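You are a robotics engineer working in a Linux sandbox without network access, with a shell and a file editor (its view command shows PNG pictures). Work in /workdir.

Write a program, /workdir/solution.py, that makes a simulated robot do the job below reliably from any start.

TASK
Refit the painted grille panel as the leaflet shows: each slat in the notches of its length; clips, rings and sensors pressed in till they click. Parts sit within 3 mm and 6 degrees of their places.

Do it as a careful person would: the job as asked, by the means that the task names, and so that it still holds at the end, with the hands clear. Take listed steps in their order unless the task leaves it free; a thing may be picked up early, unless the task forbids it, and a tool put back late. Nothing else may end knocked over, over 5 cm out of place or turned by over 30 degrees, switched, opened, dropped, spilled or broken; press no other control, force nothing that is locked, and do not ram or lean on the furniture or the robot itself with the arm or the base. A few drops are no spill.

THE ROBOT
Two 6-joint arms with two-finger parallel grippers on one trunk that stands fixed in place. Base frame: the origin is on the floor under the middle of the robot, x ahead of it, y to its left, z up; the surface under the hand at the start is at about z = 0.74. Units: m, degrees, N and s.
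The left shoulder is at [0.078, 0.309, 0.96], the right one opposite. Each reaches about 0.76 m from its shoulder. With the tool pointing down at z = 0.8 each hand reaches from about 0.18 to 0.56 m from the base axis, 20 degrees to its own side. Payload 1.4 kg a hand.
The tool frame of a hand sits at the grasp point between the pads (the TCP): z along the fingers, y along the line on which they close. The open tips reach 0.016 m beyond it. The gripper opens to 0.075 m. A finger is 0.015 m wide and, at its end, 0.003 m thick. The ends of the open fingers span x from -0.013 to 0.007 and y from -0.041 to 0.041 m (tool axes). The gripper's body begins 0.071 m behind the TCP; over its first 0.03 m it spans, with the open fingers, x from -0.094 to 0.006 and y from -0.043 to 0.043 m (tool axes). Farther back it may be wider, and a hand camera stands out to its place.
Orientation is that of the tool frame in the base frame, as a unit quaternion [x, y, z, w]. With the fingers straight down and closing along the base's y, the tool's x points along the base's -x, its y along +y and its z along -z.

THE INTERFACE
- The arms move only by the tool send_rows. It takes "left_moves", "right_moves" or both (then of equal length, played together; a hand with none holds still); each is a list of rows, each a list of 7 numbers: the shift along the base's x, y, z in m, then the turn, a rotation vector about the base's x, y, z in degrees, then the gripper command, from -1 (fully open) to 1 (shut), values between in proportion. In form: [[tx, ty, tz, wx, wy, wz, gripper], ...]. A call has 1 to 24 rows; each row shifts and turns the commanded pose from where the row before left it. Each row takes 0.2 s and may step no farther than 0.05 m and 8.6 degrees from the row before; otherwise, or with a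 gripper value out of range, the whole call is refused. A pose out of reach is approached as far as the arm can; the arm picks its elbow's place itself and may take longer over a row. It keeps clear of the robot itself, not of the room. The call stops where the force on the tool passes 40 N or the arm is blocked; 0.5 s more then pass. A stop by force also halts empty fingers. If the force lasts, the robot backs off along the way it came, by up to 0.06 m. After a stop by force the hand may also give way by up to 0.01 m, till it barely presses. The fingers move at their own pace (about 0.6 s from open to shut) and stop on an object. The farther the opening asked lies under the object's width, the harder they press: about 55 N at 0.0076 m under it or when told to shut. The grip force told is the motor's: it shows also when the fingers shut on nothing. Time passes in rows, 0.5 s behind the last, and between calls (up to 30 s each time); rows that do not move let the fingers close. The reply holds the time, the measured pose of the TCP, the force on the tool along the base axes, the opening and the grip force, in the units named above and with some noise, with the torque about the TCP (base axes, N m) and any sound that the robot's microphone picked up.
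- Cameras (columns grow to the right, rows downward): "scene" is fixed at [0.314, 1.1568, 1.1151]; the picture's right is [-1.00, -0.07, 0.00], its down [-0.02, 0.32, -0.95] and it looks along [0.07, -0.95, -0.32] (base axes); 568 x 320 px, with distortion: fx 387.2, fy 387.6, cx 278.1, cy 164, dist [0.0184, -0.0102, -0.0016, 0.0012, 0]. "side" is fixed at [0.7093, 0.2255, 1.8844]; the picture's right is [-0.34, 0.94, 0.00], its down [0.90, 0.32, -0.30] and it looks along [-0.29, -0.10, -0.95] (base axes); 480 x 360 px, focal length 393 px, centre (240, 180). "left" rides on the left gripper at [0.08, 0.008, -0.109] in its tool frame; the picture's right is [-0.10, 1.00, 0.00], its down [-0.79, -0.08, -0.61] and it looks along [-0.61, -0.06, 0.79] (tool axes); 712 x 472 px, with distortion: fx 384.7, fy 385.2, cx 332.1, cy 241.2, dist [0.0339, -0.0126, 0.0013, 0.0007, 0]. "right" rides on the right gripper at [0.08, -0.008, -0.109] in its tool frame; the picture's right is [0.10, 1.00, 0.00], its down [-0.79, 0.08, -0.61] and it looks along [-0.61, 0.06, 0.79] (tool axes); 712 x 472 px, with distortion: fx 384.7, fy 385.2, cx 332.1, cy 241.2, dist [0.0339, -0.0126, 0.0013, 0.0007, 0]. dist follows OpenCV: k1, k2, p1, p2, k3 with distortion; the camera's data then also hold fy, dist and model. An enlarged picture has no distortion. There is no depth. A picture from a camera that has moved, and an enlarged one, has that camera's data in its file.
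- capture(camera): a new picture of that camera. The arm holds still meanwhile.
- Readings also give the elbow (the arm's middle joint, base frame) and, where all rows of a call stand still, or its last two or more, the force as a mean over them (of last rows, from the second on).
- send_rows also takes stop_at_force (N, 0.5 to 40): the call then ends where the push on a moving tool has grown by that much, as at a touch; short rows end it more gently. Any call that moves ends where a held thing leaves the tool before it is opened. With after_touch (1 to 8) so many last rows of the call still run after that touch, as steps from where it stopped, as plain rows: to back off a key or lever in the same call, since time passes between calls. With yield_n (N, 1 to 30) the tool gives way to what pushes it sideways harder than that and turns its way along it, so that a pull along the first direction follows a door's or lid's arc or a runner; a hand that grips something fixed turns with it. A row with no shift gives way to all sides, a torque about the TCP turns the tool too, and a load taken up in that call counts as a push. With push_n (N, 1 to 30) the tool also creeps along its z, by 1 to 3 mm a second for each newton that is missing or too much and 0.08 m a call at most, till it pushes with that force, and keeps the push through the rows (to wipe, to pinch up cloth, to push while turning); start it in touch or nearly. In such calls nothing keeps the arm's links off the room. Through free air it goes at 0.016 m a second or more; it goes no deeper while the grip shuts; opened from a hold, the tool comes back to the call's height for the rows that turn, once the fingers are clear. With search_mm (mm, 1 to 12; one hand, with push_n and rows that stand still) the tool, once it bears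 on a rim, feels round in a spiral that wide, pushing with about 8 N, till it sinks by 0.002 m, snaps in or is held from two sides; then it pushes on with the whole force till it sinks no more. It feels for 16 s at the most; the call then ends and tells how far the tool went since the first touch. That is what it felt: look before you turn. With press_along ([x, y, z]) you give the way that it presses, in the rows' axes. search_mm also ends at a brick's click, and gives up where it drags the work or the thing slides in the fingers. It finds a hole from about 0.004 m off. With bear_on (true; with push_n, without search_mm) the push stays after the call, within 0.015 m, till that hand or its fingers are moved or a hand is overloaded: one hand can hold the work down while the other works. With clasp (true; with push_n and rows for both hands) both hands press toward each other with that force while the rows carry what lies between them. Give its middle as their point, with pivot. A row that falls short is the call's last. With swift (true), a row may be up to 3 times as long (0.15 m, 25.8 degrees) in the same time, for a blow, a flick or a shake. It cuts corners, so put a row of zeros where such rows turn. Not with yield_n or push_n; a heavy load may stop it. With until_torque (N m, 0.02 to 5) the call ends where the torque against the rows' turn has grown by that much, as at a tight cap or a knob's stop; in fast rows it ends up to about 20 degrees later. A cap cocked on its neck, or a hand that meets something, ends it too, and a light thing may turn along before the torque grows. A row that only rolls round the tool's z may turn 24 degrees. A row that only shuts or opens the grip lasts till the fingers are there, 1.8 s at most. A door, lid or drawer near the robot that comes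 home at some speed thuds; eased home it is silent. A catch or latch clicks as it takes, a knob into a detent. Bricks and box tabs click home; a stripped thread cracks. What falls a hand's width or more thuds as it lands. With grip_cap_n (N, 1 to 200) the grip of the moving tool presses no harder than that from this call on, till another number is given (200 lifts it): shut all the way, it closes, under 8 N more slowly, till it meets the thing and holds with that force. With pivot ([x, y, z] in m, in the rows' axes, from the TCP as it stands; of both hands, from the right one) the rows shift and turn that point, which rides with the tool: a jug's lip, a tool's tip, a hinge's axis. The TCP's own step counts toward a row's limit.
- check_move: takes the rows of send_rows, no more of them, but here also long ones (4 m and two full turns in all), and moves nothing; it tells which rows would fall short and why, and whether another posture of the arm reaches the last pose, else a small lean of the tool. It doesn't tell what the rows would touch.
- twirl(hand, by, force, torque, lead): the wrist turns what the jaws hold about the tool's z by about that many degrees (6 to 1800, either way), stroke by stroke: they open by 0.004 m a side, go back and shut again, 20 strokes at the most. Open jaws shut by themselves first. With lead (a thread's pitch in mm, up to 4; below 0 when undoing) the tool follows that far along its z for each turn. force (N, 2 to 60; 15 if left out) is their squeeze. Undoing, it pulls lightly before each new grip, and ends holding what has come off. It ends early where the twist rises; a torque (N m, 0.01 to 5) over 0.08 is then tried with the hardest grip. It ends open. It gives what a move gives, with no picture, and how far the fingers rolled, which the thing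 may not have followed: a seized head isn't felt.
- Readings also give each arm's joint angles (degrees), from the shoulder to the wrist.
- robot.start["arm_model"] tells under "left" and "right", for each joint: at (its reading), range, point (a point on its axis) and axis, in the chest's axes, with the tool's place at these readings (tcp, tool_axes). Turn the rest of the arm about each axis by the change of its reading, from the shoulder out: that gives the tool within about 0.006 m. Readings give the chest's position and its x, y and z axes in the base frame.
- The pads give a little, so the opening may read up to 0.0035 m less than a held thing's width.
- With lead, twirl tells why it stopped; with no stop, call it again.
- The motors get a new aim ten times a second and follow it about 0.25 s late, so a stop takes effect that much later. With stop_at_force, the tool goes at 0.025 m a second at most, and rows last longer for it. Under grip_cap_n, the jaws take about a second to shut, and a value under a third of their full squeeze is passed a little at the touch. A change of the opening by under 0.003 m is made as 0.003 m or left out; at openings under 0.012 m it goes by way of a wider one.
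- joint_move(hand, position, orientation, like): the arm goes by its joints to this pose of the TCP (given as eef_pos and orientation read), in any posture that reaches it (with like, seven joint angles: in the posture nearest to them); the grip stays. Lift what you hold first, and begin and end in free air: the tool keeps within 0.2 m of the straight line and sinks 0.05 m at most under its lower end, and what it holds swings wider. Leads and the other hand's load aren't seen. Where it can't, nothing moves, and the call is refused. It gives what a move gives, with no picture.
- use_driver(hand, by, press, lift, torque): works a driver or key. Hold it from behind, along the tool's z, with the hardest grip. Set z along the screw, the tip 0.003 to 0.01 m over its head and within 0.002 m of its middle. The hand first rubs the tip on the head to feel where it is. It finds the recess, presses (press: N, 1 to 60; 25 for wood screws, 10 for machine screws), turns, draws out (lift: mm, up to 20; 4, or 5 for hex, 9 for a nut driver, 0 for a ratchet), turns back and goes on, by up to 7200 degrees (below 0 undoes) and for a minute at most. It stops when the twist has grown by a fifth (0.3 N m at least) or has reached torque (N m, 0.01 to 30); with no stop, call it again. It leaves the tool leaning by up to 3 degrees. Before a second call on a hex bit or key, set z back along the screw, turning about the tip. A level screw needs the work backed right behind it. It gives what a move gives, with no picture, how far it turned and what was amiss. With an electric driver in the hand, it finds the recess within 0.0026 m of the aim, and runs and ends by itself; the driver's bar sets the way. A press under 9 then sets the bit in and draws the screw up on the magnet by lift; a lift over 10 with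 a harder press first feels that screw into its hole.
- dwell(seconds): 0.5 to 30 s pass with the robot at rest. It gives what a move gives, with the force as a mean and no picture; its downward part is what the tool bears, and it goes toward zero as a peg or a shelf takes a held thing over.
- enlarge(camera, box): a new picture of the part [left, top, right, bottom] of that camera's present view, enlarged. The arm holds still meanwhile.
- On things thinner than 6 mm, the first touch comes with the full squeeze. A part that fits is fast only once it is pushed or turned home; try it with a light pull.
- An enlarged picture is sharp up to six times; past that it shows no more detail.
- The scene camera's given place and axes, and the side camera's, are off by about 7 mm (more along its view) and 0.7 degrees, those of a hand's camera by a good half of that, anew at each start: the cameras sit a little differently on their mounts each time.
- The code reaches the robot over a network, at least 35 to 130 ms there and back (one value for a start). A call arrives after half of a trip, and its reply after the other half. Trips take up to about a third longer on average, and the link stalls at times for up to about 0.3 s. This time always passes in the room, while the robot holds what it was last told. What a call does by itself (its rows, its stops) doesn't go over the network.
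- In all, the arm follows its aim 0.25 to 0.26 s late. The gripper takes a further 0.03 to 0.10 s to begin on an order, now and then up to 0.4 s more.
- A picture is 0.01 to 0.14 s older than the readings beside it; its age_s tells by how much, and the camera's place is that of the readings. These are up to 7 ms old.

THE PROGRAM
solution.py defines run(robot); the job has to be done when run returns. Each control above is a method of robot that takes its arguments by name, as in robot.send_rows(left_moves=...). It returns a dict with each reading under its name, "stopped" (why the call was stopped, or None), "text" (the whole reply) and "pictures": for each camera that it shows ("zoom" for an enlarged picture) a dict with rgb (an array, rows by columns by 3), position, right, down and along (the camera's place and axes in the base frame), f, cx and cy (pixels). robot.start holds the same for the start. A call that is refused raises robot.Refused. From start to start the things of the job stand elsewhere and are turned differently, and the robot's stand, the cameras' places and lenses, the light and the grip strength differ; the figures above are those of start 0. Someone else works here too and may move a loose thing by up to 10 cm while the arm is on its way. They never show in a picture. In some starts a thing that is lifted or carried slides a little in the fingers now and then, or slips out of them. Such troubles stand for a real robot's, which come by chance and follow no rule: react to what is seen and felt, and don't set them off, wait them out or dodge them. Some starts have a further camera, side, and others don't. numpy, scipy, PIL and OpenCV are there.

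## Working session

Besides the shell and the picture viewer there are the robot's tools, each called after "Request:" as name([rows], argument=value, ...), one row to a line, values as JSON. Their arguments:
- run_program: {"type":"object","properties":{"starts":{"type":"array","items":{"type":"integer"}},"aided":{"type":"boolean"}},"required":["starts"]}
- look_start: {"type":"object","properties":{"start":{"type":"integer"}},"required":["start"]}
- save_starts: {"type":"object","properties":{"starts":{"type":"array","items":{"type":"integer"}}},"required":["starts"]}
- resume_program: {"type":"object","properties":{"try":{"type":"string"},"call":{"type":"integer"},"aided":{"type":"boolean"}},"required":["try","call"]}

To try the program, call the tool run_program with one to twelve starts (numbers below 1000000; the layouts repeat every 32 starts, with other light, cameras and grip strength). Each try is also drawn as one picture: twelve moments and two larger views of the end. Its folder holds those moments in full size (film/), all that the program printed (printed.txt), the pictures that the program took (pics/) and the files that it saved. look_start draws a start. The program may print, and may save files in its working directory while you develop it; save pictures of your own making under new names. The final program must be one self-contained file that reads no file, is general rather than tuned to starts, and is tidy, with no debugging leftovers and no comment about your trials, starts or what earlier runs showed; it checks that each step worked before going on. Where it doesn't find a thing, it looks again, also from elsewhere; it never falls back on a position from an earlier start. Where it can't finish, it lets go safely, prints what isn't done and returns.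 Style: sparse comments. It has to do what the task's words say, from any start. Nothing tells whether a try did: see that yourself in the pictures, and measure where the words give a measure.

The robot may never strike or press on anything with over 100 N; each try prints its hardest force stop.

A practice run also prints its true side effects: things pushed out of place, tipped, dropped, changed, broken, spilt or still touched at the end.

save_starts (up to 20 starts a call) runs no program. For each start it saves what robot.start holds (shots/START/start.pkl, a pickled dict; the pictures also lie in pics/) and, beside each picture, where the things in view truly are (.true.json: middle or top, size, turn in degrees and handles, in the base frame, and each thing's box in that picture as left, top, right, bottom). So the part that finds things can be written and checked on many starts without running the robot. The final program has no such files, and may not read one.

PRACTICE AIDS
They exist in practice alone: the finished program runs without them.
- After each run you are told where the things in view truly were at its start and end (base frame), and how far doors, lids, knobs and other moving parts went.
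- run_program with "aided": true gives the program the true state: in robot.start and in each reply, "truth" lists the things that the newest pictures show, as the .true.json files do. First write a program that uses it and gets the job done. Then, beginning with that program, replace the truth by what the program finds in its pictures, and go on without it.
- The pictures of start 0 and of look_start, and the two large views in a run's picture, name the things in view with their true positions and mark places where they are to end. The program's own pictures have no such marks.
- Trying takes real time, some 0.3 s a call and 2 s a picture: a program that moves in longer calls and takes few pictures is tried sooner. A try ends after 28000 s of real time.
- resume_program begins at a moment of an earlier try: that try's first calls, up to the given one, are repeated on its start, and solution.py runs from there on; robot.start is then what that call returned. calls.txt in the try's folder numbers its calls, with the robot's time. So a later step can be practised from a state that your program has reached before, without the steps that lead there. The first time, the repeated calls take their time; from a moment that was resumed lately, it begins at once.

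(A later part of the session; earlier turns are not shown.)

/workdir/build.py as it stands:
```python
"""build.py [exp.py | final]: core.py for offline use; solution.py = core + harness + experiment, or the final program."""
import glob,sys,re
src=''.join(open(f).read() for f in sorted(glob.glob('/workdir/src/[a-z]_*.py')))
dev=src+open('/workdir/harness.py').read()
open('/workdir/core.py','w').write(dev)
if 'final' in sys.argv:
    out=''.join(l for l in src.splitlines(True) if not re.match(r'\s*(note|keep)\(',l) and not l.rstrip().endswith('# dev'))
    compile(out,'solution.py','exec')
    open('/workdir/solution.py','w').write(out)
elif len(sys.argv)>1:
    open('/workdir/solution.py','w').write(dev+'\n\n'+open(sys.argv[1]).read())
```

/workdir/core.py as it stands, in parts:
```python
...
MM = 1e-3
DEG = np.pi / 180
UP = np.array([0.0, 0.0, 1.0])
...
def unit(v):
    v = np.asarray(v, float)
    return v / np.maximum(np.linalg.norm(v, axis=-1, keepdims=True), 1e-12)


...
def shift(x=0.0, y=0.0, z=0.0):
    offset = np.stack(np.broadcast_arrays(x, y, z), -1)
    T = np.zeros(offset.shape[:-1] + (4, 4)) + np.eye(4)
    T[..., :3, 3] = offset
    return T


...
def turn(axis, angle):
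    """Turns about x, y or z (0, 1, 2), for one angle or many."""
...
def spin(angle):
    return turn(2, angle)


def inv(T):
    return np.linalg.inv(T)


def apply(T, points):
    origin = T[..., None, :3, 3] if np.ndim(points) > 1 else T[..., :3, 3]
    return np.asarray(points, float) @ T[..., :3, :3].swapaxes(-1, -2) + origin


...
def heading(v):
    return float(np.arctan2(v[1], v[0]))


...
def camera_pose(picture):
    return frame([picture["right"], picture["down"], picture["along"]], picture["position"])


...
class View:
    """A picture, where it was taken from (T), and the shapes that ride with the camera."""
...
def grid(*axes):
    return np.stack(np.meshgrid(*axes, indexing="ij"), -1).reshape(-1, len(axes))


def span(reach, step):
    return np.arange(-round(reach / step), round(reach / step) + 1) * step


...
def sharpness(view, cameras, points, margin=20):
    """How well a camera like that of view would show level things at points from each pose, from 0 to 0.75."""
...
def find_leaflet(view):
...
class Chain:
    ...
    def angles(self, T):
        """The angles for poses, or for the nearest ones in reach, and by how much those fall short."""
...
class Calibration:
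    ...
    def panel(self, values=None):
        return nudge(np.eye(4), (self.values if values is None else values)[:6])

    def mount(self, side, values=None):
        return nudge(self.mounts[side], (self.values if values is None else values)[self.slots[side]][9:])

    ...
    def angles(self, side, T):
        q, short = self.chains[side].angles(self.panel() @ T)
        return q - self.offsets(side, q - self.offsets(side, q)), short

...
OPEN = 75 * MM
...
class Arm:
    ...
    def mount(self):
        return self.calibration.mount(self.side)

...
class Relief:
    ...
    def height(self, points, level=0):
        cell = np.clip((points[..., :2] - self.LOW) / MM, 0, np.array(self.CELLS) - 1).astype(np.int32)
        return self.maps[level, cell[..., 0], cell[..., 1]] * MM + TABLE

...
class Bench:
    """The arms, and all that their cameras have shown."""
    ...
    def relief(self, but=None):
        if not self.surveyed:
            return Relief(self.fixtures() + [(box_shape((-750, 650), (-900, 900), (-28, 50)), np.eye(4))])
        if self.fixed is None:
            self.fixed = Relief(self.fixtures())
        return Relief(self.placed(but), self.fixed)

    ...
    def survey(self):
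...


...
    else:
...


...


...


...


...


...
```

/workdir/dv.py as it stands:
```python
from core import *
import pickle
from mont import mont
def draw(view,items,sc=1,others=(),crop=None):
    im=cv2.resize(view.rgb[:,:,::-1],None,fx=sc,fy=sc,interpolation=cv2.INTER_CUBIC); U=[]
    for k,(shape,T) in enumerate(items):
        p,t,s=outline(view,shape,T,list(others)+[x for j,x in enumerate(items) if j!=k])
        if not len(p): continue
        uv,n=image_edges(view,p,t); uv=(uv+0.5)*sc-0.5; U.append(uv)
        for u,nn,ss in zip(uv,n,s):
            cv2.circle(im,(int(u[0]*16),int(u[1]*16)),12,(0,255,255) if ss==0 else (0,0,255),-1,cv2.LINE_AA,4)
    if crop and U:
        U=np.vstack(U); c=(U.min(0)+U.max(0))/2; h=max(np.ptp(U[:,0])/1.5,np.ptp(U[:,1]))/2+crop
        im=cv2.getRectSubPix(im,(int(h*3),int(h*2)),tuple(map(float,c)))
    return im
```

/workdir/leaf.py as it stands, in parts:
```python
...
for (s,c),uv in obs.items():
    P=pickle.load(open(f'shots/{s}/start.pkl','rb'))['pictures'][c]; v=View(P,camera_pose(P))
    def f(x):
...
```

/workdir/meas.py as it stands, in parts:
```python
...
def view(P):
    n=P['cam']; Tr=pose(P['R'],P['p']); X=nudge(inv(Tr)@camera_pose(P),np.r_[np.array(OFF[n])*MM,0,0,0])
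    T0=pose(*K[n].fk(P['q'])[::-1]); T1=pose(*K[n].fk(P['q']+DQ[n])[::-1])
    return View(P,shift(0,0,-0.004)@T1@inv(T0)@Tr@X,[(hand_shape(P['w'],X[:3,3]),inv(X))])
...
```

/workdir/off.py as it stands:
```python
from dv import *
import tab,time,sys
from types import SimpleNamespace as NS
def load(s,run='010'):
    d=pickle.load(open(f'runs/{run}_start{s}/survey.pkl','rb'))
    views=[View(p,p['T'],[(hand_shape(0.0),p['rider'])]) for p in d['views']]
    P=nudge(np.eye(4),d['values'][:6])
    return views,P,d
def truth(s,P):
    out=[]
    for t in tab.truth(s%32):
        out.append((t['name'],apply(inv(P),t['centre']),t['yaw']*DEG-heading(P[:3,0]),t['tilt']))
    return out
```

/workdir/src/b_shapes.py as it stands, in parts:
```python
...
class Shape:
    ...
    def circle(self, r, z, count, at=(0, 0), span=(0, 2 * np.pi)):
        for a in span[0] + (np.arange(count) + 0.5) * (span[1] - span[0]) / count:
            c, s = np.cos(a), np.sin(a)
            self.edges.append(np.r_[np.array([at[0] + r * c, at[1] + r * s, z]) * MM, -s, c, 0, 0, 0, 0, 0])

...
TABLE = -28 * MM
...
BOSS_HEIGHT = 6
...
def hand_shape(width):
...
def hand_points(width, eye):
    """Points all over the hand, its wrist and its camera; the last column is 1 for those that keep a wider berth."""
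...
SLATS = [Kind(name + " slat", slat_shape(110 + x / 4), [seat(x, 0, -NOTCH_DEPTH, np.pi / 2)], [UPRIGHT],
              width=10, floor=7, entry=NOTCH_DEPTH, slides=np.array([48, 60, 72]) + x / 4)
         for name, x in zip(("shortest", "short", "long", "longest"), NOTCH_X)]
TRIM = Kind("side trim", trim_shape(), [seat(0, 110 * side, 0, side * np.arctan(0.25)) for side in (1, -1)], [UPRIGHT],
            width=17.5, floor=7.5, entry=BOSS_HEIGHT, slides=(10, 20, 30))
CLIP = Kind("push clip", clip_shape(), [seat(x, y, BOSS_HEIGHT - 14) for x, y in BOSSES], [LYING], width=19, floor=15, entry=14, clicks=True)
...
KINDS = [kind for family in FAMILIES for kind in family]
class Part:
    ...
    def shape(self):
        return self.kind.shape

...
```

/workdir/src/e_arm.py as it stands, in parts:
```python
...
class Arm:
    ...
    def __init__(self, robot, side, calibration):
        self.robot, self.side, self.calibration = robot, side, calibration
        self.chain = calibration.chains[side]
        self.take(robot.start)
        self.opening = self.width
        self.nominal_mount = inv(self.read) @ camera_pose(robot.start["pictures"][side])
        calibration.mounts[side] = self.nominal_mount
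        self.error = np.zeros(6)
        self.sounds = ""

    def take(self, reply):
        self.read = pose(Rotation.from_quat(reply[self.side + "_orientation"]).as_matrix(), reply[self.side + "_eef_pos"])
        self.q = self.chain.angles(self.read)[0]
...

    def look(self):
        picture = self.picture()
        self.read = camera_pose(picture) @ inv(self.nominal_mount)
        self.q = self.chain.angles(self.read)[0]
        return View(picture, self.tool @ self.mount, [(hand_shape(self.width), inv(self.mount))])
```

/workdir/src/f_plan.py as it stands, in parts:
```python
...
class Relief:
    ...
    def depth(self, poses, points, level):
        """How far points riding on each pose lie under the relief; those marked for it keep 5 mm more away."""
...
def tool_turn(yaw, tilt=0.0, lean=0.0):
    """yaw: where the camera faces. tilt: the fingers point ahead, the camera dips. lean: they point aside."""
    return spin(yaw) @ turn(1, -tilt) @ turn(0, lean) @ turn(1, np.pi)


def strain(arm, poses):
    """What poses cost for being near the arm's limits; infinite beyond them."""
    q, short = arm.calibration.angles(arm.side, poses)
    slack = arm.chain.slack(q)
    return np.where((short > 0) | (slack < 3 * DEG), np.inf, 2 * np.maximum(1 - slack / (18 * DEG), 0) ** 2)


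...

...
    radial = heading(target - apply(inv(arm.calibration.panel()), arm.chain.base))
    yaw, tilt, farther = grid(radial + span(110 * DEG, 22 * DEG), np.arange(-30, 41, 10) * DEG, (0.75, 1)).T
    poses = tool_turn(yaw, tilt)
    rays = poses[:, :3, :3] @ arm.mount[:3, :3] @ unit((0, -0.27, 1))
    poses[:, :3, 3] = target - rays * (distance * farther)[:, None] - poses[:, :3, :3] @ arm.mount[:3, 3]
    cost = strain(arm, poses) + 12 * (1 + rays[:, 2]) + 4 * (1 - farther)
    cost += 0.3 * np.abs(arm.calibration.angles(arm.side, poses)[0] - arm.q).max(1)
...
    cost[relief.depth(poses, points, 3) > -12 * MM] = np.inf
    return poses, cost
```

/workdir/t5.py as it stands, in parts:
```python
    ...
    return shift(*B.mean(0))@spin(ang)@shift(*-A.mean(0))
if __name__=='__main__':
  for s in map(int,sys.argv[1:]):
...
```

```bash
cd /workdir && cat > src/h_grasp.py <<'EOF'


# ---------------------------------------------------------------- choosing how to hold a part

TIP_CORNERS = np.array([(6.3, 0, 16), (-7.3, 0, 16)]) * MM
PADS = np.array([-0.5, 0, 12]) * MM
DETOUR = 9.0


@functools.lru_cache(None)
def grips(kind):
    """Ways to hold a part: the tool's poses in its frame, and what each costs."""
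    tilt, slide = grid(np.arange(-54, 61, 3 if kind.round else 6) * DEG, kind.slides).T
    G = tool_turn(0.0, tilt)
    across = -0.5 + 5.3 * np.sin(np.clip(1.8 * tilt, -np.pi / 2, np.pi / 2))
    G[:, 0, 3] = -slide - (G[:, 0, 0] * across + G[:, 0, 2] * 16) * MM
    G[:, 2, 3] = kind.floor - apply(G, TIP_CORNERS)[..., 2].min(1)
    return G, (tilt / (40 * DEG)) ** 2 + (slide - kind.slides[0]) / (40 * MM)


def stances(kind, T, G, leans=(0,), twists=(0,)):
    """Tool poses that hold a part at T in each way G: from all its like sides, leaning and twisted by these degrees."""
    if kind.round and np.abs(T[..., 2, 2]).min() > 0.9:
        sides, leans, twists = np.arange(36) * 10, (0,), (0,)
    else:
        sides = (0, 180)
        T = T @ spin(np.arctan2(T[..., 2, 1], T[..., 2, 0])) if kind.round else T
    side, lean, twist = grid(sides, leans, twists).T * DEG
    poses = T[..., None, None, :, :] @ spin(side) @ G[:, None]
    if lean.any() or twist.any():
        pads = shift(*np.moveaxis(apply(poses, PADS), -1, 0))
        level = pads @ spin(np.arctan2(poses[..., 1, 1], poses[..., 0, 1]))
        poses = level @ spin(twist) @ turn(1, lean) @ inv(level) @ poses
    return poses, np.abs(lean) / (5 * DEG) + np.abs(twist) / (6 * DEG)


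def berth(arm, poses, opening, relief):
    """What it costs to have the hand at these poses; infinite where it can't be."""
    flat, points = poses.reshape(-1, 4, 4), hand_points(opening, arm.mount[:3, 3])
    cost = strain(arm, flat)
    for level, price in ((0, np.inf), (1, 4.0), (2, 1.0), (3, 0.2)):
        open_ = np.isfinite(cost)
        cost[open_] += np.where(relief.depth(flat[open_], points, level) > -0.8 * MM, price, 0)
    open_ = np.isfinite(cost)
    cost[open_] += 0.3 * strain(arm, shift(0, 0, 35 * MM) @ flat[open_])
    return cost.reshape(poses.shape[:-2])


def best_of(cost, *others):
    """The least cost along the last axis, and what goes with it."""
    k = tuple(np.indices(cost.shape[:-1])) + (cost.argmin(-1),)
    return cost[k], *(other[k] for other in others)


def takings(arm, kind, T, G, relief, loose=True):
    """For a part at T and each way G: the cost, pose and opening at which the arm takes it best."""
    options = []
    for margin, leans, twists in ((6, span(32, 8), (0,)), (13, span(24, 12), (-45, -30, -15, 15, 30, 45))) if loose else ((6, (0,), (0,)),):
        opening = min(kind.width + 2 * margin * MM, OPEN)
        poses, cost = stances(kind, T, G, leans, twists)
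        tips = hand_points(opening, np.zeros(3))
        foot = apply(T, kind.shape.hull)[..., 2].min(-1)[..., None, None]
        rise = np.maximum(foot + 2.4 * MM - apply(poses, tips[tips[:, 2] > 15 * MM, :3])[..., 2].min(-1), 0)
        poses[..., 2, 3] += rise
        cost = cost + np.where(rise > 5 * MM, np.inf, rise / (2 * MM)) + berth(arm, poses, opening, relief) + (margin > 6)
        options.append((cost, poses, np.full(cost.shape, opening)))
    return best_of(*(np.concatenate(column, T.ndim - 1) for column in zip(*options)))


def puttings(arm, kind, T, G, relief):
    """For each way G that a part is held: the cost and pose at which the arm puts it at T best."""
    poses, cost = stances(kind, T, G, span(6, 2))
    return best_of(4 * cost + berth(arm, poses, kind.width + 4 * MM, relief), poses)
EOF
python3 - <<'EOF'
p='/workdir/src/f_plan.py'; s=open(p).read()
a=s.index('def viewpoints(')
s=s[:a]+'''def viewpoints(arm, targets, distance, points, relief):
    """Tool poses whose camera shows the targets just ahead of the fingertips, and what each costs."""
    target = targets.mean(0)
    radial = heading(target - apply(inv(arm.calibration.panel()), arm.chain.base))
    yaw, tilt, farther = grid(radial + span(110 * DEG, 22 * DEG), np.arange(-30, 41, 10) * DEG, (0.75, 1)).T
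    poses = tool_turn(yaw, tilt)
    rays = poses[:, :3, :3] @ arm.mount[:3, :3] @ unit((0, -0.27, 1))
    poses[:, :3, 3] = target - rays * (distance * farther)[:, None] - poses[:, :3, :3] @ arm.mount[:3, 3]
    cost = strain(arm, poses) + 12 * (1 + rays[:, 2]) + 4 * (1 - farther)
    cost += 0.3 * np.abs(arm.calibration.angles(arm.side, poses)[0] - arm.q).max(1)
    cost += 20 * (sharpness(arm.view(arm.lens), poses @ arm.mount, targets) == 0).mean(1)
    cost[relief.depth(poses, points, 3) > -12 * MM] = np.inf
    return poses, cost
'''
open(p,'w').write(s)
EOF
python3 build.py; cat > t7.py <<'EOF'
# offline: planner on truth poses
from off import *
import t5
np.set_printoptions(suppress=True,linewidth=200,precision=1)
class R: pass
def bench(s):
    r=R(); r.start=pickle.load(open(f'shots/{s}/start.pkl','rb')); b=Bench(r)
    f=f'runs/010_start{s}/survey.pkl'
    d=pickle.load(open(f,'rb')); b.calibration.values[:6]=d['values'][:6]
    views,P,_=load(s); b.leaflet=find_leaflet(views[5]); b.surveyed=True
    K={k.name:k for k in KINDS}
    for name,c,yaw,tilt in truth(s,P):
        k=K[name]; b.parts.append(Part(k,shift(c[0],c[1],TABLE)@spin(yaw+(np.pi/2 if k is TRIM else 0))@k.rests[0]))
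    return b
def tl(T): return round(np.degrees(np.arcsin(np.clip(-T[2,0],-1,1)))),round(np.degrees(np.arcsin(T[2,1])))
if __name__=='__main__':
 for s in map(int,sys.argv[1:]):
    b=bench(s); t=time.time(); print('start',s,b.calibration.values[:2]*1000)
    for kind in KINDS:
        G,gc=grips(kind); parts=[p for p in b.parts if p.kind is kind]; rel=b.relief()
        tk={(a.side,i):takings(a,kind,p.T,G,rel) for a in b.arms for i,p in enumerate(parts)}
        for p,S in zip(parts,kind.seats): p.T0=p.T
        pt={}
        for j,S in enumerate(kind.seats):
            for p,S2 in zip(parts,kind.seats): p.T=S2
            rel=b.relief(but=parts[j])
            for a in b.arms: pt[a.side,j]=puttings(a,kind,S,G,rel)
        line=f'{kind.name[:14]:14s} take '
        for i,p in enumerate(parts):
            c,side=min(((tk[a.side,i][0]+gc).min(),a.side) for a in b.arms); g=(tk[side,i][0]+gc).argmin()
            line+=f'{side[0]}{c:.1f}{tl(tk[side,i][1][g])} '
        line+=' put '
        for j in range(len(parts)):
            ok=np.abs(np.degrees(np.arcsin(-G[:,2,0])))>(40 if kind is CLIP else -1)
            c,side=min(((pt[a.side,j][0]+gc)[ok].min(),a.side) for a in b.arms); g=np.where(ok,pt[side,j][0]+gc,np.inf).argmin()
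            line+=f'{side[0]}{c:.1f}{tl(pt[side,j][1][g])} '
        line+=' direct '+str([round(min((tk[a.side,i][0]+gc+pt[a.side,j][0]).min() for a in b.arms for j in range(len(parts))),1) for i in range(len(parts))]).replace('np.float64','')
        if kind not in SLATS or 'inf' in line or '(0, 0) ' not in line: print(line)
    print('  t',round(time.time()-t,1))
EOF
python3 t7.py 0 1 2 3 4 5 6 7
```

```text
start 0 [483.9 202.5]
side trim      take l0.2(0, 0) r0.2(0, 0)  put l1.5(36, 0) l1.5(36, 0)  direct [(1.7), (1.7)]
push clip      take r2.0(-36, 0) l4.9(36, 8) r6.1(-30, 0) l2.0(36, 0)  put l1.3(42, 0) l1.3(42, 0) l1.3(42, 0) l1.3(42, 0)  direct [(2.2), (5.3), (6.3), (2.4)]
fog light      take l0.2(0, 0) r0.2(0, 0)  put l0.0(0, 0) l0.0(-6, 0)  direct [(0.2), (0.5)]
fog light ring take l0.2(0, 0) r0.2(0, 0)  put l0.2(0, 0) l0.2(-6, 0)  direct [(0.4), (0.7)]
parking sensor take l0.2(0, 0) l0.5(21, 0)  put l0.0(0, 0) l0.0(0, 0)  direct [(0.2), (0.5)]
  t 2.8
start 1 [530.9 112.1]
side trim      take l0.2(0, 0) r0.2(0, 0)  put l1.5(36, 0) l1.5(36, 0)  direct [(1.7), (1.7)]
push clip      take r2.0(36, 0) r2.0(36, 0) r2.0(36, 0) r2.0(36, 0)  put l1.3(42, 0) l1.3(42, 0) l1.3(42, 0) l1.3(42, 0)  direct [(2.3), (2.3), (2.3), (2.3)]
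fog light      take l1.2(39, 0) r0.9(33, 0)  put l0.0(0, 0) r0.2(18, 0)  direct [(1.2), (0.9)]
fog light ring take l0.4(18, 0) r0.2(0, 0)  put l0.2(0, 0) r0.4(18, 0)  direct [(0.6), (0.6)]
parking sensor take l0.7(27, 0) l0.2(0, 0)  put l0.0(0, 0) r0.0(0, 0)  direct [(0.7), (0.2)]
  t 3.6
start 2 [489.5 241.4]
side trim      take l0.2(0, 0) r0.3(12, 0)  put l1.5(36, 0) l1.5(36, 0)  direct [(1.7), (3.9)]
push clip      take l2.0(36, 0) r9.5(34, 16) l2.0(36, 0) linf(30, 32)  put l1.3(42, 0) l1.3(42, 0) l1.3(42, 0) l1.3(42, 0)  direct [(2.3), (10.8), (3.0), (inf)]
fog light      take l0.5(21, 0) l0.5(21, 0)  put l0.0(0, 0) l0.0(0, 0)  direct [(0.5), (0.5)]
fog light ring take l0.2(0, 0) r1.8(51, 0)  put l0.2(0, 0) l0.2(0, 0)  direct [(0.4), (2.0)]
parking sensor take l1.2(39, 0) l0.3(-12, 0)  put l0.0(0, 0) l0.0(0, 0)  direct [(1.2), (0.3)]
  t 2.6
start 3 [479.8  98.2]
side trim      take l1.0(36, 0) r2.3(54, 0)  put l1.5(36, 0) l1.5(36, 0)  direct [(1.7), (3.5)]
push clip      take r2.2(36, 0) r10.6(36, 0) l2.0(-36, 0) r8.1(36, 0)  put l1.3(42, 0) l1.3(42, 0) l1.3(42, 0) l1.3(42, 0)  direct [(2.7), (10.8), (2.2), (8.4)]
fog light      take l0.5(21, 0) l0.8(30, 0)  put l0.0(0, 0) r0.0(0, 0)  direct [(0.5), (0.8)]
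fog light ring take l1.7(48, 0) r0.2(0, 0)  put l0.2(0, 0) r0.2(0, 0)  direct [(1.9), (0.4)]
parking sensor take l0.2(0, 0) l0.2(0, 0)  put l0.0(0, 0) r0.0(0, 0)  direct [(0.2), (0.2)]
  t 2.9
start 4 [435.9  95.7]
side trim      take l0.2(-6, 0) r0.2(0, 0)  put l1.5(36, 0) l1.5(36, 0)  direct [(5.4), (5.4)]
push clip      take r2.0(36, 0) r2.5(-30, 0) l5.0(41, -8) r2.0(-36, 0)  put l1.3(42, 0) l1.3(42, 0) l1.3(42, 0) l1.3(42, 0)  direct [(2.3), (2.7), (5.2), (2.2)]
fog light      take l0.2(0, 0) r1.0(33, 0)  put l0.0(0, 0) r0.0(0, 0)  direct [(0.2), (1.0)]
fog light ring take l0.2(0, 0) r0.2(0, 0)  put l0.2(0, 0) r0.2(0, 0)  direct [(0.4), (0.4)]
parking sensor take l0.2(0, 0) l0.2(0, 0)  put l0.0(0, 0) l0.0(0, 0)  direct [(0.2), (0.2)]
  t 2.9
start 5 [417.3 111.8]
side trim      take l0.2(0, 0) r0.2(0, 0)  put l1.5(36, 0) l1.5(36, 0)  direct [(1.7), (1.7)]
push clip      take r2.8(-30, 0) r2.0(-36, 0) r2.0(36, 0) linf(30, 32)  put l1.3(42, 0) l1.3(42, 0) l1.3(42, 0) l1.3(42, 0)  direct [(3.0), (2.2), (2.3), (inf)]
fog light      take l0.2(0, 0) r0.2(0, 0)  put l0.0(0, 0) r0.0(0, 0)  direct [(0.2), (0.2)]
fog light ring take l0.2(0, 0) r0.7(27, 0)  put l0.2(0, 0) r0.2(0, 0)  direct [(0.4), (0.9)]
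parking sensor take l0.2(0, 0) l0.2(-3, 0)  put l0.0(0, 0) l0.0(0, 0)  direct [(0.2), (0.2)]
  t 3.7
start 6 [537.5 154.5]
side trim      take l0.2(0, 0) r0.2(0, 0)  put l1.5(36, 0) l1.5(36, 0)  direct [(1.7), (1.7)]
push clip      take r2.3(-33, 0) r2.0(-36, 0) r2.0(-36, 0) linf(30, 32)  put l1.3(42, 0) l1.3(42, 0) l1.3(42, 0) l1.3(42, 0)  direct [(2.5), (2.2), (2.2), (inf)]
fog light      take l0.2(0, 0) l1.0(36, 0)  put l0.0(0, 0) r0.4(24, 0)  direct [(0.2), (1.0)]
fog light ring take l0.6(24, 0) r1.1(36, 0)  put l0.2(0, 0) r0.6(24, 0)  direct [(0.8), (1.3)]
parking sensor take l0.2(0, 0) l0.2(0, 0)  put l0.0(0, 0) r0.0(-6, 0)  direct [(0.2), (0.2)]
  t 2.7
start 7 [523.8 114.5]
side trim      take l0.2(0, 0) r0.2(0, 0)  put l1.5(36, 0) l1.5(36, 0)  direct [(1.7), (1.7)]
push clip      take r2.0(36, 0) r2.1(39, 0) r10.5(36, 0) r2.0(36, 0)  put l1.3(42, 0) l1.3(42, 0) l1.3(42, 0) l1.3(42, 0)  direct [(2.3), (2.3), (10.8), (2.3)]
fog light      take l0.2(0, 0) r1.5(45, 0)  put l0.0(0, 0) r0.2(18, 0)  direct [(0.2), (1.5)]
fog light ring take l0.9(33, 0) r0.2(0, 0)  put l0.2(0, 0) r0.4(18, 0)  direct [(1.1), (0.6)]
parking sensor take l1.1(36, 0) l0.8(30, 0)  put l0.0(0, 0) r0.0(0, 0)  direct [(1.1), (0.8)]
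  t 2.9
```

```bash
cd /workdir && python3 - <<'EOF'
p='src/h_grasp.py'; s=open(p).read()
a=s.index('@functools.lru_cache(None)\ndef grips'); b=s.index('def stances')
s=s[:a]+'''@functools.lru_cache(None)
def grips(kind):
    """Ways to hold a part: the tool's poses in its frame, and what each costs. The steepest only suit a part that lies."""
    tilts = np.r_[np.arange(-54, 61, 3), -90, -72, 72, 90] if kind.round else np.arange(-36, 55, 6)
    tilt, slide = grid(tilts * DEG, kind.slides).T
    G = tool_turn(0.0, tilt)
    across = -0.5 + 5.3 * np.sin(np.clip(1.8 * tilt, -np.pi / 2, np.pi / 2))
    G[:, 0, 3] = -slide - (G[:, 0, 0] * across + G[:, 0, 2] * 16) * MM
    G[:, 2, 3] = kind.floor - apply(G, TIP_CORNERS)[..., 2].min(1)
    steep = np.abs(tilt) > 65 * DEG
    G[steep, :3, 3] = (kind.floor + 4 * MM) * UP - G[steep, :3, :3] @ PADS
    return G, np.where(steep, 0, tilt / (40 * DEG)) ** 2 + np.abs(slide - kind.slides[0]) / (40 * MM)


'''+s[b:]
s=s.replace('''    for margin, leans, twists in ((6, span(32, 8), (0,)), (13, span(24, 12), (-45, -30, -15, 15, 30, 45))) if loose else ((6, (0,), (0,)),):
''','''    awry = np.r_[15, 30, 45, 70, 90] if kind.round else np.r_[15, 30, 45]
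    for margin, leans, twists in ((6, span(32, 8), (0,)), (13, span(24, 12), np.r_[awry, -awry])) if loose else ((6, (0,), (0,)),):
''')
s=s.replace("np.abs(lean) / (5 * DEG) + np.abs(twist) / (6 * DEG)","np.abs(lean) / (5 * DEG) + np.minimum(np.abs(twist), 45 * DEG) / (6 * DEG)")
open(p,'w').write(s)
p='src/b_shapes.py'; s=open(p).read()
s=s.replace("width=17.5, floor=7.5, entry=BOSS_HEIGHT, slides=(10, 20, 30)","width=17.5, floor=8.5, entry=BOSS_HEIGHT, slides=(27, 14, 0)")
open(p,'w').write(s)
EOF
python3 build.py; python3 t7.py 2 3 5 6 7 | grep -v "fog\|sensor"; python3 - <<'EOF'
import sys; sys.path.insert(0,'/workdir')
import tab,numpy as np
for s in range(16):
    print(s,[(t['name'][:9],round(min(np.hypot(t['centre'][0]-.06,t['centre'][1]-y) for y in(.3,-.3)),3),t['centre'][:2],t['yaw']) for t in tab.truth(s) if t['name'] in('push clip','side trim') and min(np.hypot(t['centre'][0]-.06,t['centre'][1]-y) for y in(.3,-.3))>0.57].__repr__().replace('np.float64',''))
EOF
```

```text
start 2 [489.5 241.4]
side trim      take l0.2(0, 0) r0.2(6, 0)  put l1.8(30, 0) l1.8(30, 0)  direct [(2.0), (3.5)]
push clip      take l0.2(0, 0) r9.5(34, 16) l0.2(0, 0) linf(30, 32)  put l1.3(42, 0) l1.3(42, 0) l1.3(42, 0) l1.3(42, 0)  direct [(2.3), (10.8), (3.0), (inf)]
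  t 3.3
start 3 [479.8  98.2]
side trim      take l0.8(30, 0) r2.5(54, 0)  put l1.8(30, 0) l1.8(30, 0)  direct [(2.0), (5.0)]
push clip      take r0.2(0, 0) r0.2(0, 0) l0.2(0, 0) r0.2(0, 0)  put l1.3(42, 0) l1.3(42, 0) l1.3(42, 0) l1.3(42, 0)  direct [(2.7), (10.8), (2.2), (8.4)]
  t 2.9
start 5 [417.3 111.8]
side trim      take l0.2(-6, 0) r0.2(0, 0)  put l1.8(30, 0) l1.8(30, 0)  direct [(2.0), (2.0)]
push clip      take r0.2(-18, 0) r0.2(-18, 0) r0.2(18, 0) l8.1(0, 24)  put l1.3(42, 0) l1.3(42, 0) l1.3(42, 0) l1.3(42, 0)  direct [(3.0), (2.2), (2.3), (15.8)]
  t 3.6
start 6 [537.5 154.5]
side trim      take l0.2(0, 0) r0.2(0, 0)  put l1.8(30, 0) l1.8(30, 0)  direct [(2.0), (2.2)]
push clip      take r0.2(-18, 0) r0.2(0, 0) r0.2(0, 0) r16.9(42, 0)  put l1.3(42, 0) l1.3(42, 0) l1.3(42, 0) l1.3(42, 0)  direct [(2.5), (2.2), (2.2), (17.1)]
  t 3.6
start 7 [523.8 114.5]
side trim      take l0.2(0, 0) r0.2(0, 0)  put l1.8(30, 0) l1.8(30, 0)  direct [(2.0), (2.0)]
push clip      take r0.2(18, 0) r2.1(39, 0) r2.7(0, -8) r0.2(0, 0)  put l1.3(42, 0) l1.3(42, 0) l1.3(42, 0) l1.3(42, 0)  direct [(2.3), (2.3), (10.8), (2.3)]
  t 3.2
0 [('push clip', (0.577), [0.607, 0.116], 87.0)]
1 [('push clip', (0.597), [0.643, -0.171], -174.0)]
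2 [('push clip', (0.592), [0.594, 0.045], -137.0), ('push clip', (0.657), [0.688, -0.107], -15.0)]
3 [('side trim', (0.625), [0.647, 0.514], 119.0), ('side trim', (0.644), [0.704, -0.276], 43.0)]
4 []
5 [('push clip', (0.576), [0.577, -0.045], 41.0)]
6 [('push clip', (0.668), [0.67, -0.027], 127.0)]
7 [('push clip', (0.641), [0.663, -0.084], -140.0)]
8 [('push clip', (0.651), [0.647, 0.019], -161.0)]
9 [('push clip', (0.594), [0.601, -0.054], -92.0)]
10 [('side trim', (0.643), [0.642, 0.574], 15.0), ('push clip', (0.638), [0.65, 0.057], -130.0)]
11 [('side trim', (0.629), [0.669, 0.459], -3.0), ('push clip', (0.612), [0.595, -0.003], 22.0)]
12 []
13 []
14 [('push clip', (0.689), [0.739, -0.181], -161.0)]
15 [('push clip', (0.594), [0.628, -0.127], -168.0), ('push clip', (0.621), [0.627, -0.047], -173.0)]
```

```bash
cd /workdir && cat > t8.py <<'EOF'
from t7 import *
s=int(sys.argv[1]); b=bench(s); rel=b.relief()
im=cv2.applyColorMap(np.clip(rel.maps[0].astype(int)*5,0,255).astype(np.uint8),cv2.COLORMAP_JET)
G,gc=grips(CLIP)
for p in b.parts:
    if p.kind is CLIP:
        for a in b.arms:
            c,T,o=takings(a,CLIP,p.T,G,rel); g=(c+gc).argmin()
            print((p.middle/MM).round(),round(heading(p.T[:3,2])/DEG),a.side,round((c+gc).min(),1),tl(T[g]),round(heading(-T[g][:3,0])/DEG))
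            if not np.isfinite(c.min()):
                poses,cost=stances(CLIP,p.T,G,span(24,12),np.r_[0,15,30,45,70,90,-15,-30,-45,-70,-90]); F=poses.reshape(-1,4,4); st=strain(a,F); ok=np.isfinite(st)
                if ok.any():
                    pts=hand_points(0.045,a.mount[:3,3]); d=rel.depth(F[ok],pts,0); k=d.argmin(); Tk=F[ok][k]
                    pl=apply(Tk,pts[:,:3]); dd=rel.height(pl,2*pts[:,3].astype(int))+5*MM*pts[:,3]-pl[:,2]
                    print('   reachable',ok.sum(),'least depth',round(d.min()/MM,1),tl(Tk),'at',(pts[dd.argmax()]/MM).round())
                    for q in pl: cv2.circle(im,tuple(((q[:2]-rel.LOW)/MM).astype(int)[::-1].tolist()),1,(255,255,255),-1)
cv2.imwrite('tmp/rel.png',im[400:1150,300:1500][::-1,::-1])
EOF
python3 t8.py 2
```

```text
[-109. -202.  -19.] -159 left 0.2 (0, 0) 21
[-109. -202.  -19.] -159 right 0.2 (0, 0) 21
[ 108. -194.  -19.] -136 left inf (30, 32) 23
   reachable 564 least depth -0.1 (36, 0) at [   6.  -22.  -22. 1000.]
[ 108. -194.  -19.] -136 right 9.5 (34, 16) 33
[-119. -134.  -19.] 179 left 0.2 (0, 0) -1
[-119. -134.  -19.] 179 right 0.2 (18, 0) -1
[ 205. -345.  -19.] -14 left inf (30, 32) 145
[ 205. -345.  -19.] -14 right inf (30, 32) 145
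   reachable 39 least depth 6.2 (-16, 24) at [ -7. -25.  16.   0.]
```

View /workdir/tmp/rel.png

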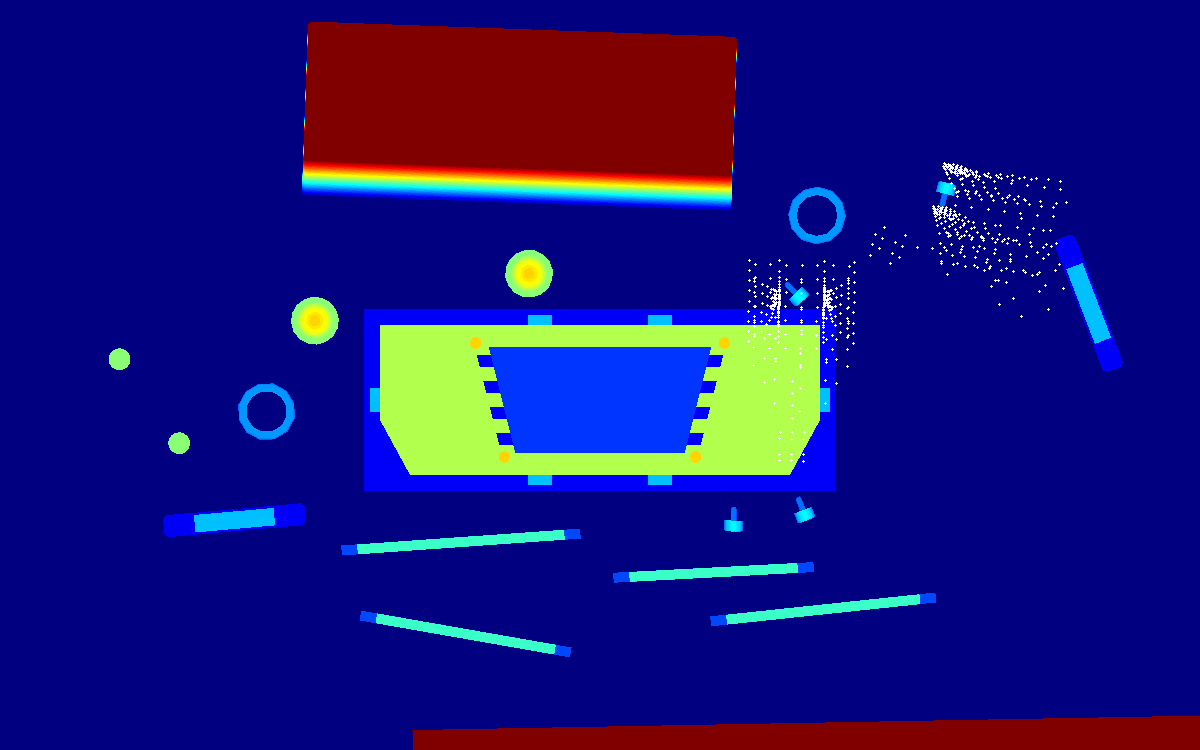

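```bash
cd /workdir && python3 - <<'EOF'
p='src/h_grasp.py'; s=open(p).read()
s=s.replace("tilts = np.r_[np.arange(-54, 61, 3), -90, -72, 72, 90] if kind.round else np.arange(-36, 55, 6)",
"tilts = np.r_[np.arange(-54, 61, 3), -90, -72, 72, 90, 108, 120, 129, 135, 141] if kind.round else np.arange(-36, 55, 6)")
open(p,'w').write(s)

p='src/e_arm.py'; s=open(p).read()
s=s.replace('''        self.nominal_mount = inv(self.read) @ camera_pose(robot.start["pictures"][side])
''','''        self.lens = robot.start["pictures"][side]
        self.nominal_mount = inv(self.read) @ camera_pose(self.lens)
''')
s=s.replace('''        self.sounds = ""

''','''        self.sounds = ""
        self.load, self.hold = None, None

''',1)
a=s.index('    def look(self):')
s=s[:a]+'''    def view(self, picture):
        return View(picture, self.tool @ self.mount, [(hand_shape(self.width), inv(self.mount))])

    def look(self):
        picture = self.picture()
        self.read = camera_pose(picture) @ inv(self.nominal_mount)
        self.q = self.chain.angles(self.read)[0]
        return self.view(picture)
'''
open(p,'w').write(s)
EOF
python3 build.py; python3 t8.py 2; python3 - <<'EOF'
import json,glob
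print(open(sorted(glob.glob('/workdir/runs/007_start0/pics/*zoom*.json'))[0]).read() if glob.glob('/workdir/runs/007_start0/pics/*zoom*.json') else glob.glob('/workdir/runs/*/pics/*zoom*.json')[:3])
EOF
```

```text
[-109. -202.  -19.] -159 left 0.2 (0, 0) 21
[-109. -202.  -19.] -159 right 0.2 (0, 0) 21
[ 108. -194.  -19.] -136 left 19.3 (29, -12) -39
[ 108. -194.  -19.] -136 right 9.5 (34, 16) 33
[-119. -134.  -19.] 179 left 0.2 (0, 0) -1
[-119. -134.  -19.] 179 right 0.2 (18, 0) -1
[ 205. -345.  -19.] -14 left inf (30, 32) 145
[ 205. -345.  -19.] -14 right 0.6 (51, 0) -14
{"position": [0.2002, 0.4455, 1.077], "right": [0.092, 0.9957, 0.0089], "down": [0.7873, -0.0782, 0.6116], "along": [0.6097, -0.0493, -0.7911], "f": 916.0, "cx": 361.1, "cy": 263.9, "age_s": 0.045}
```

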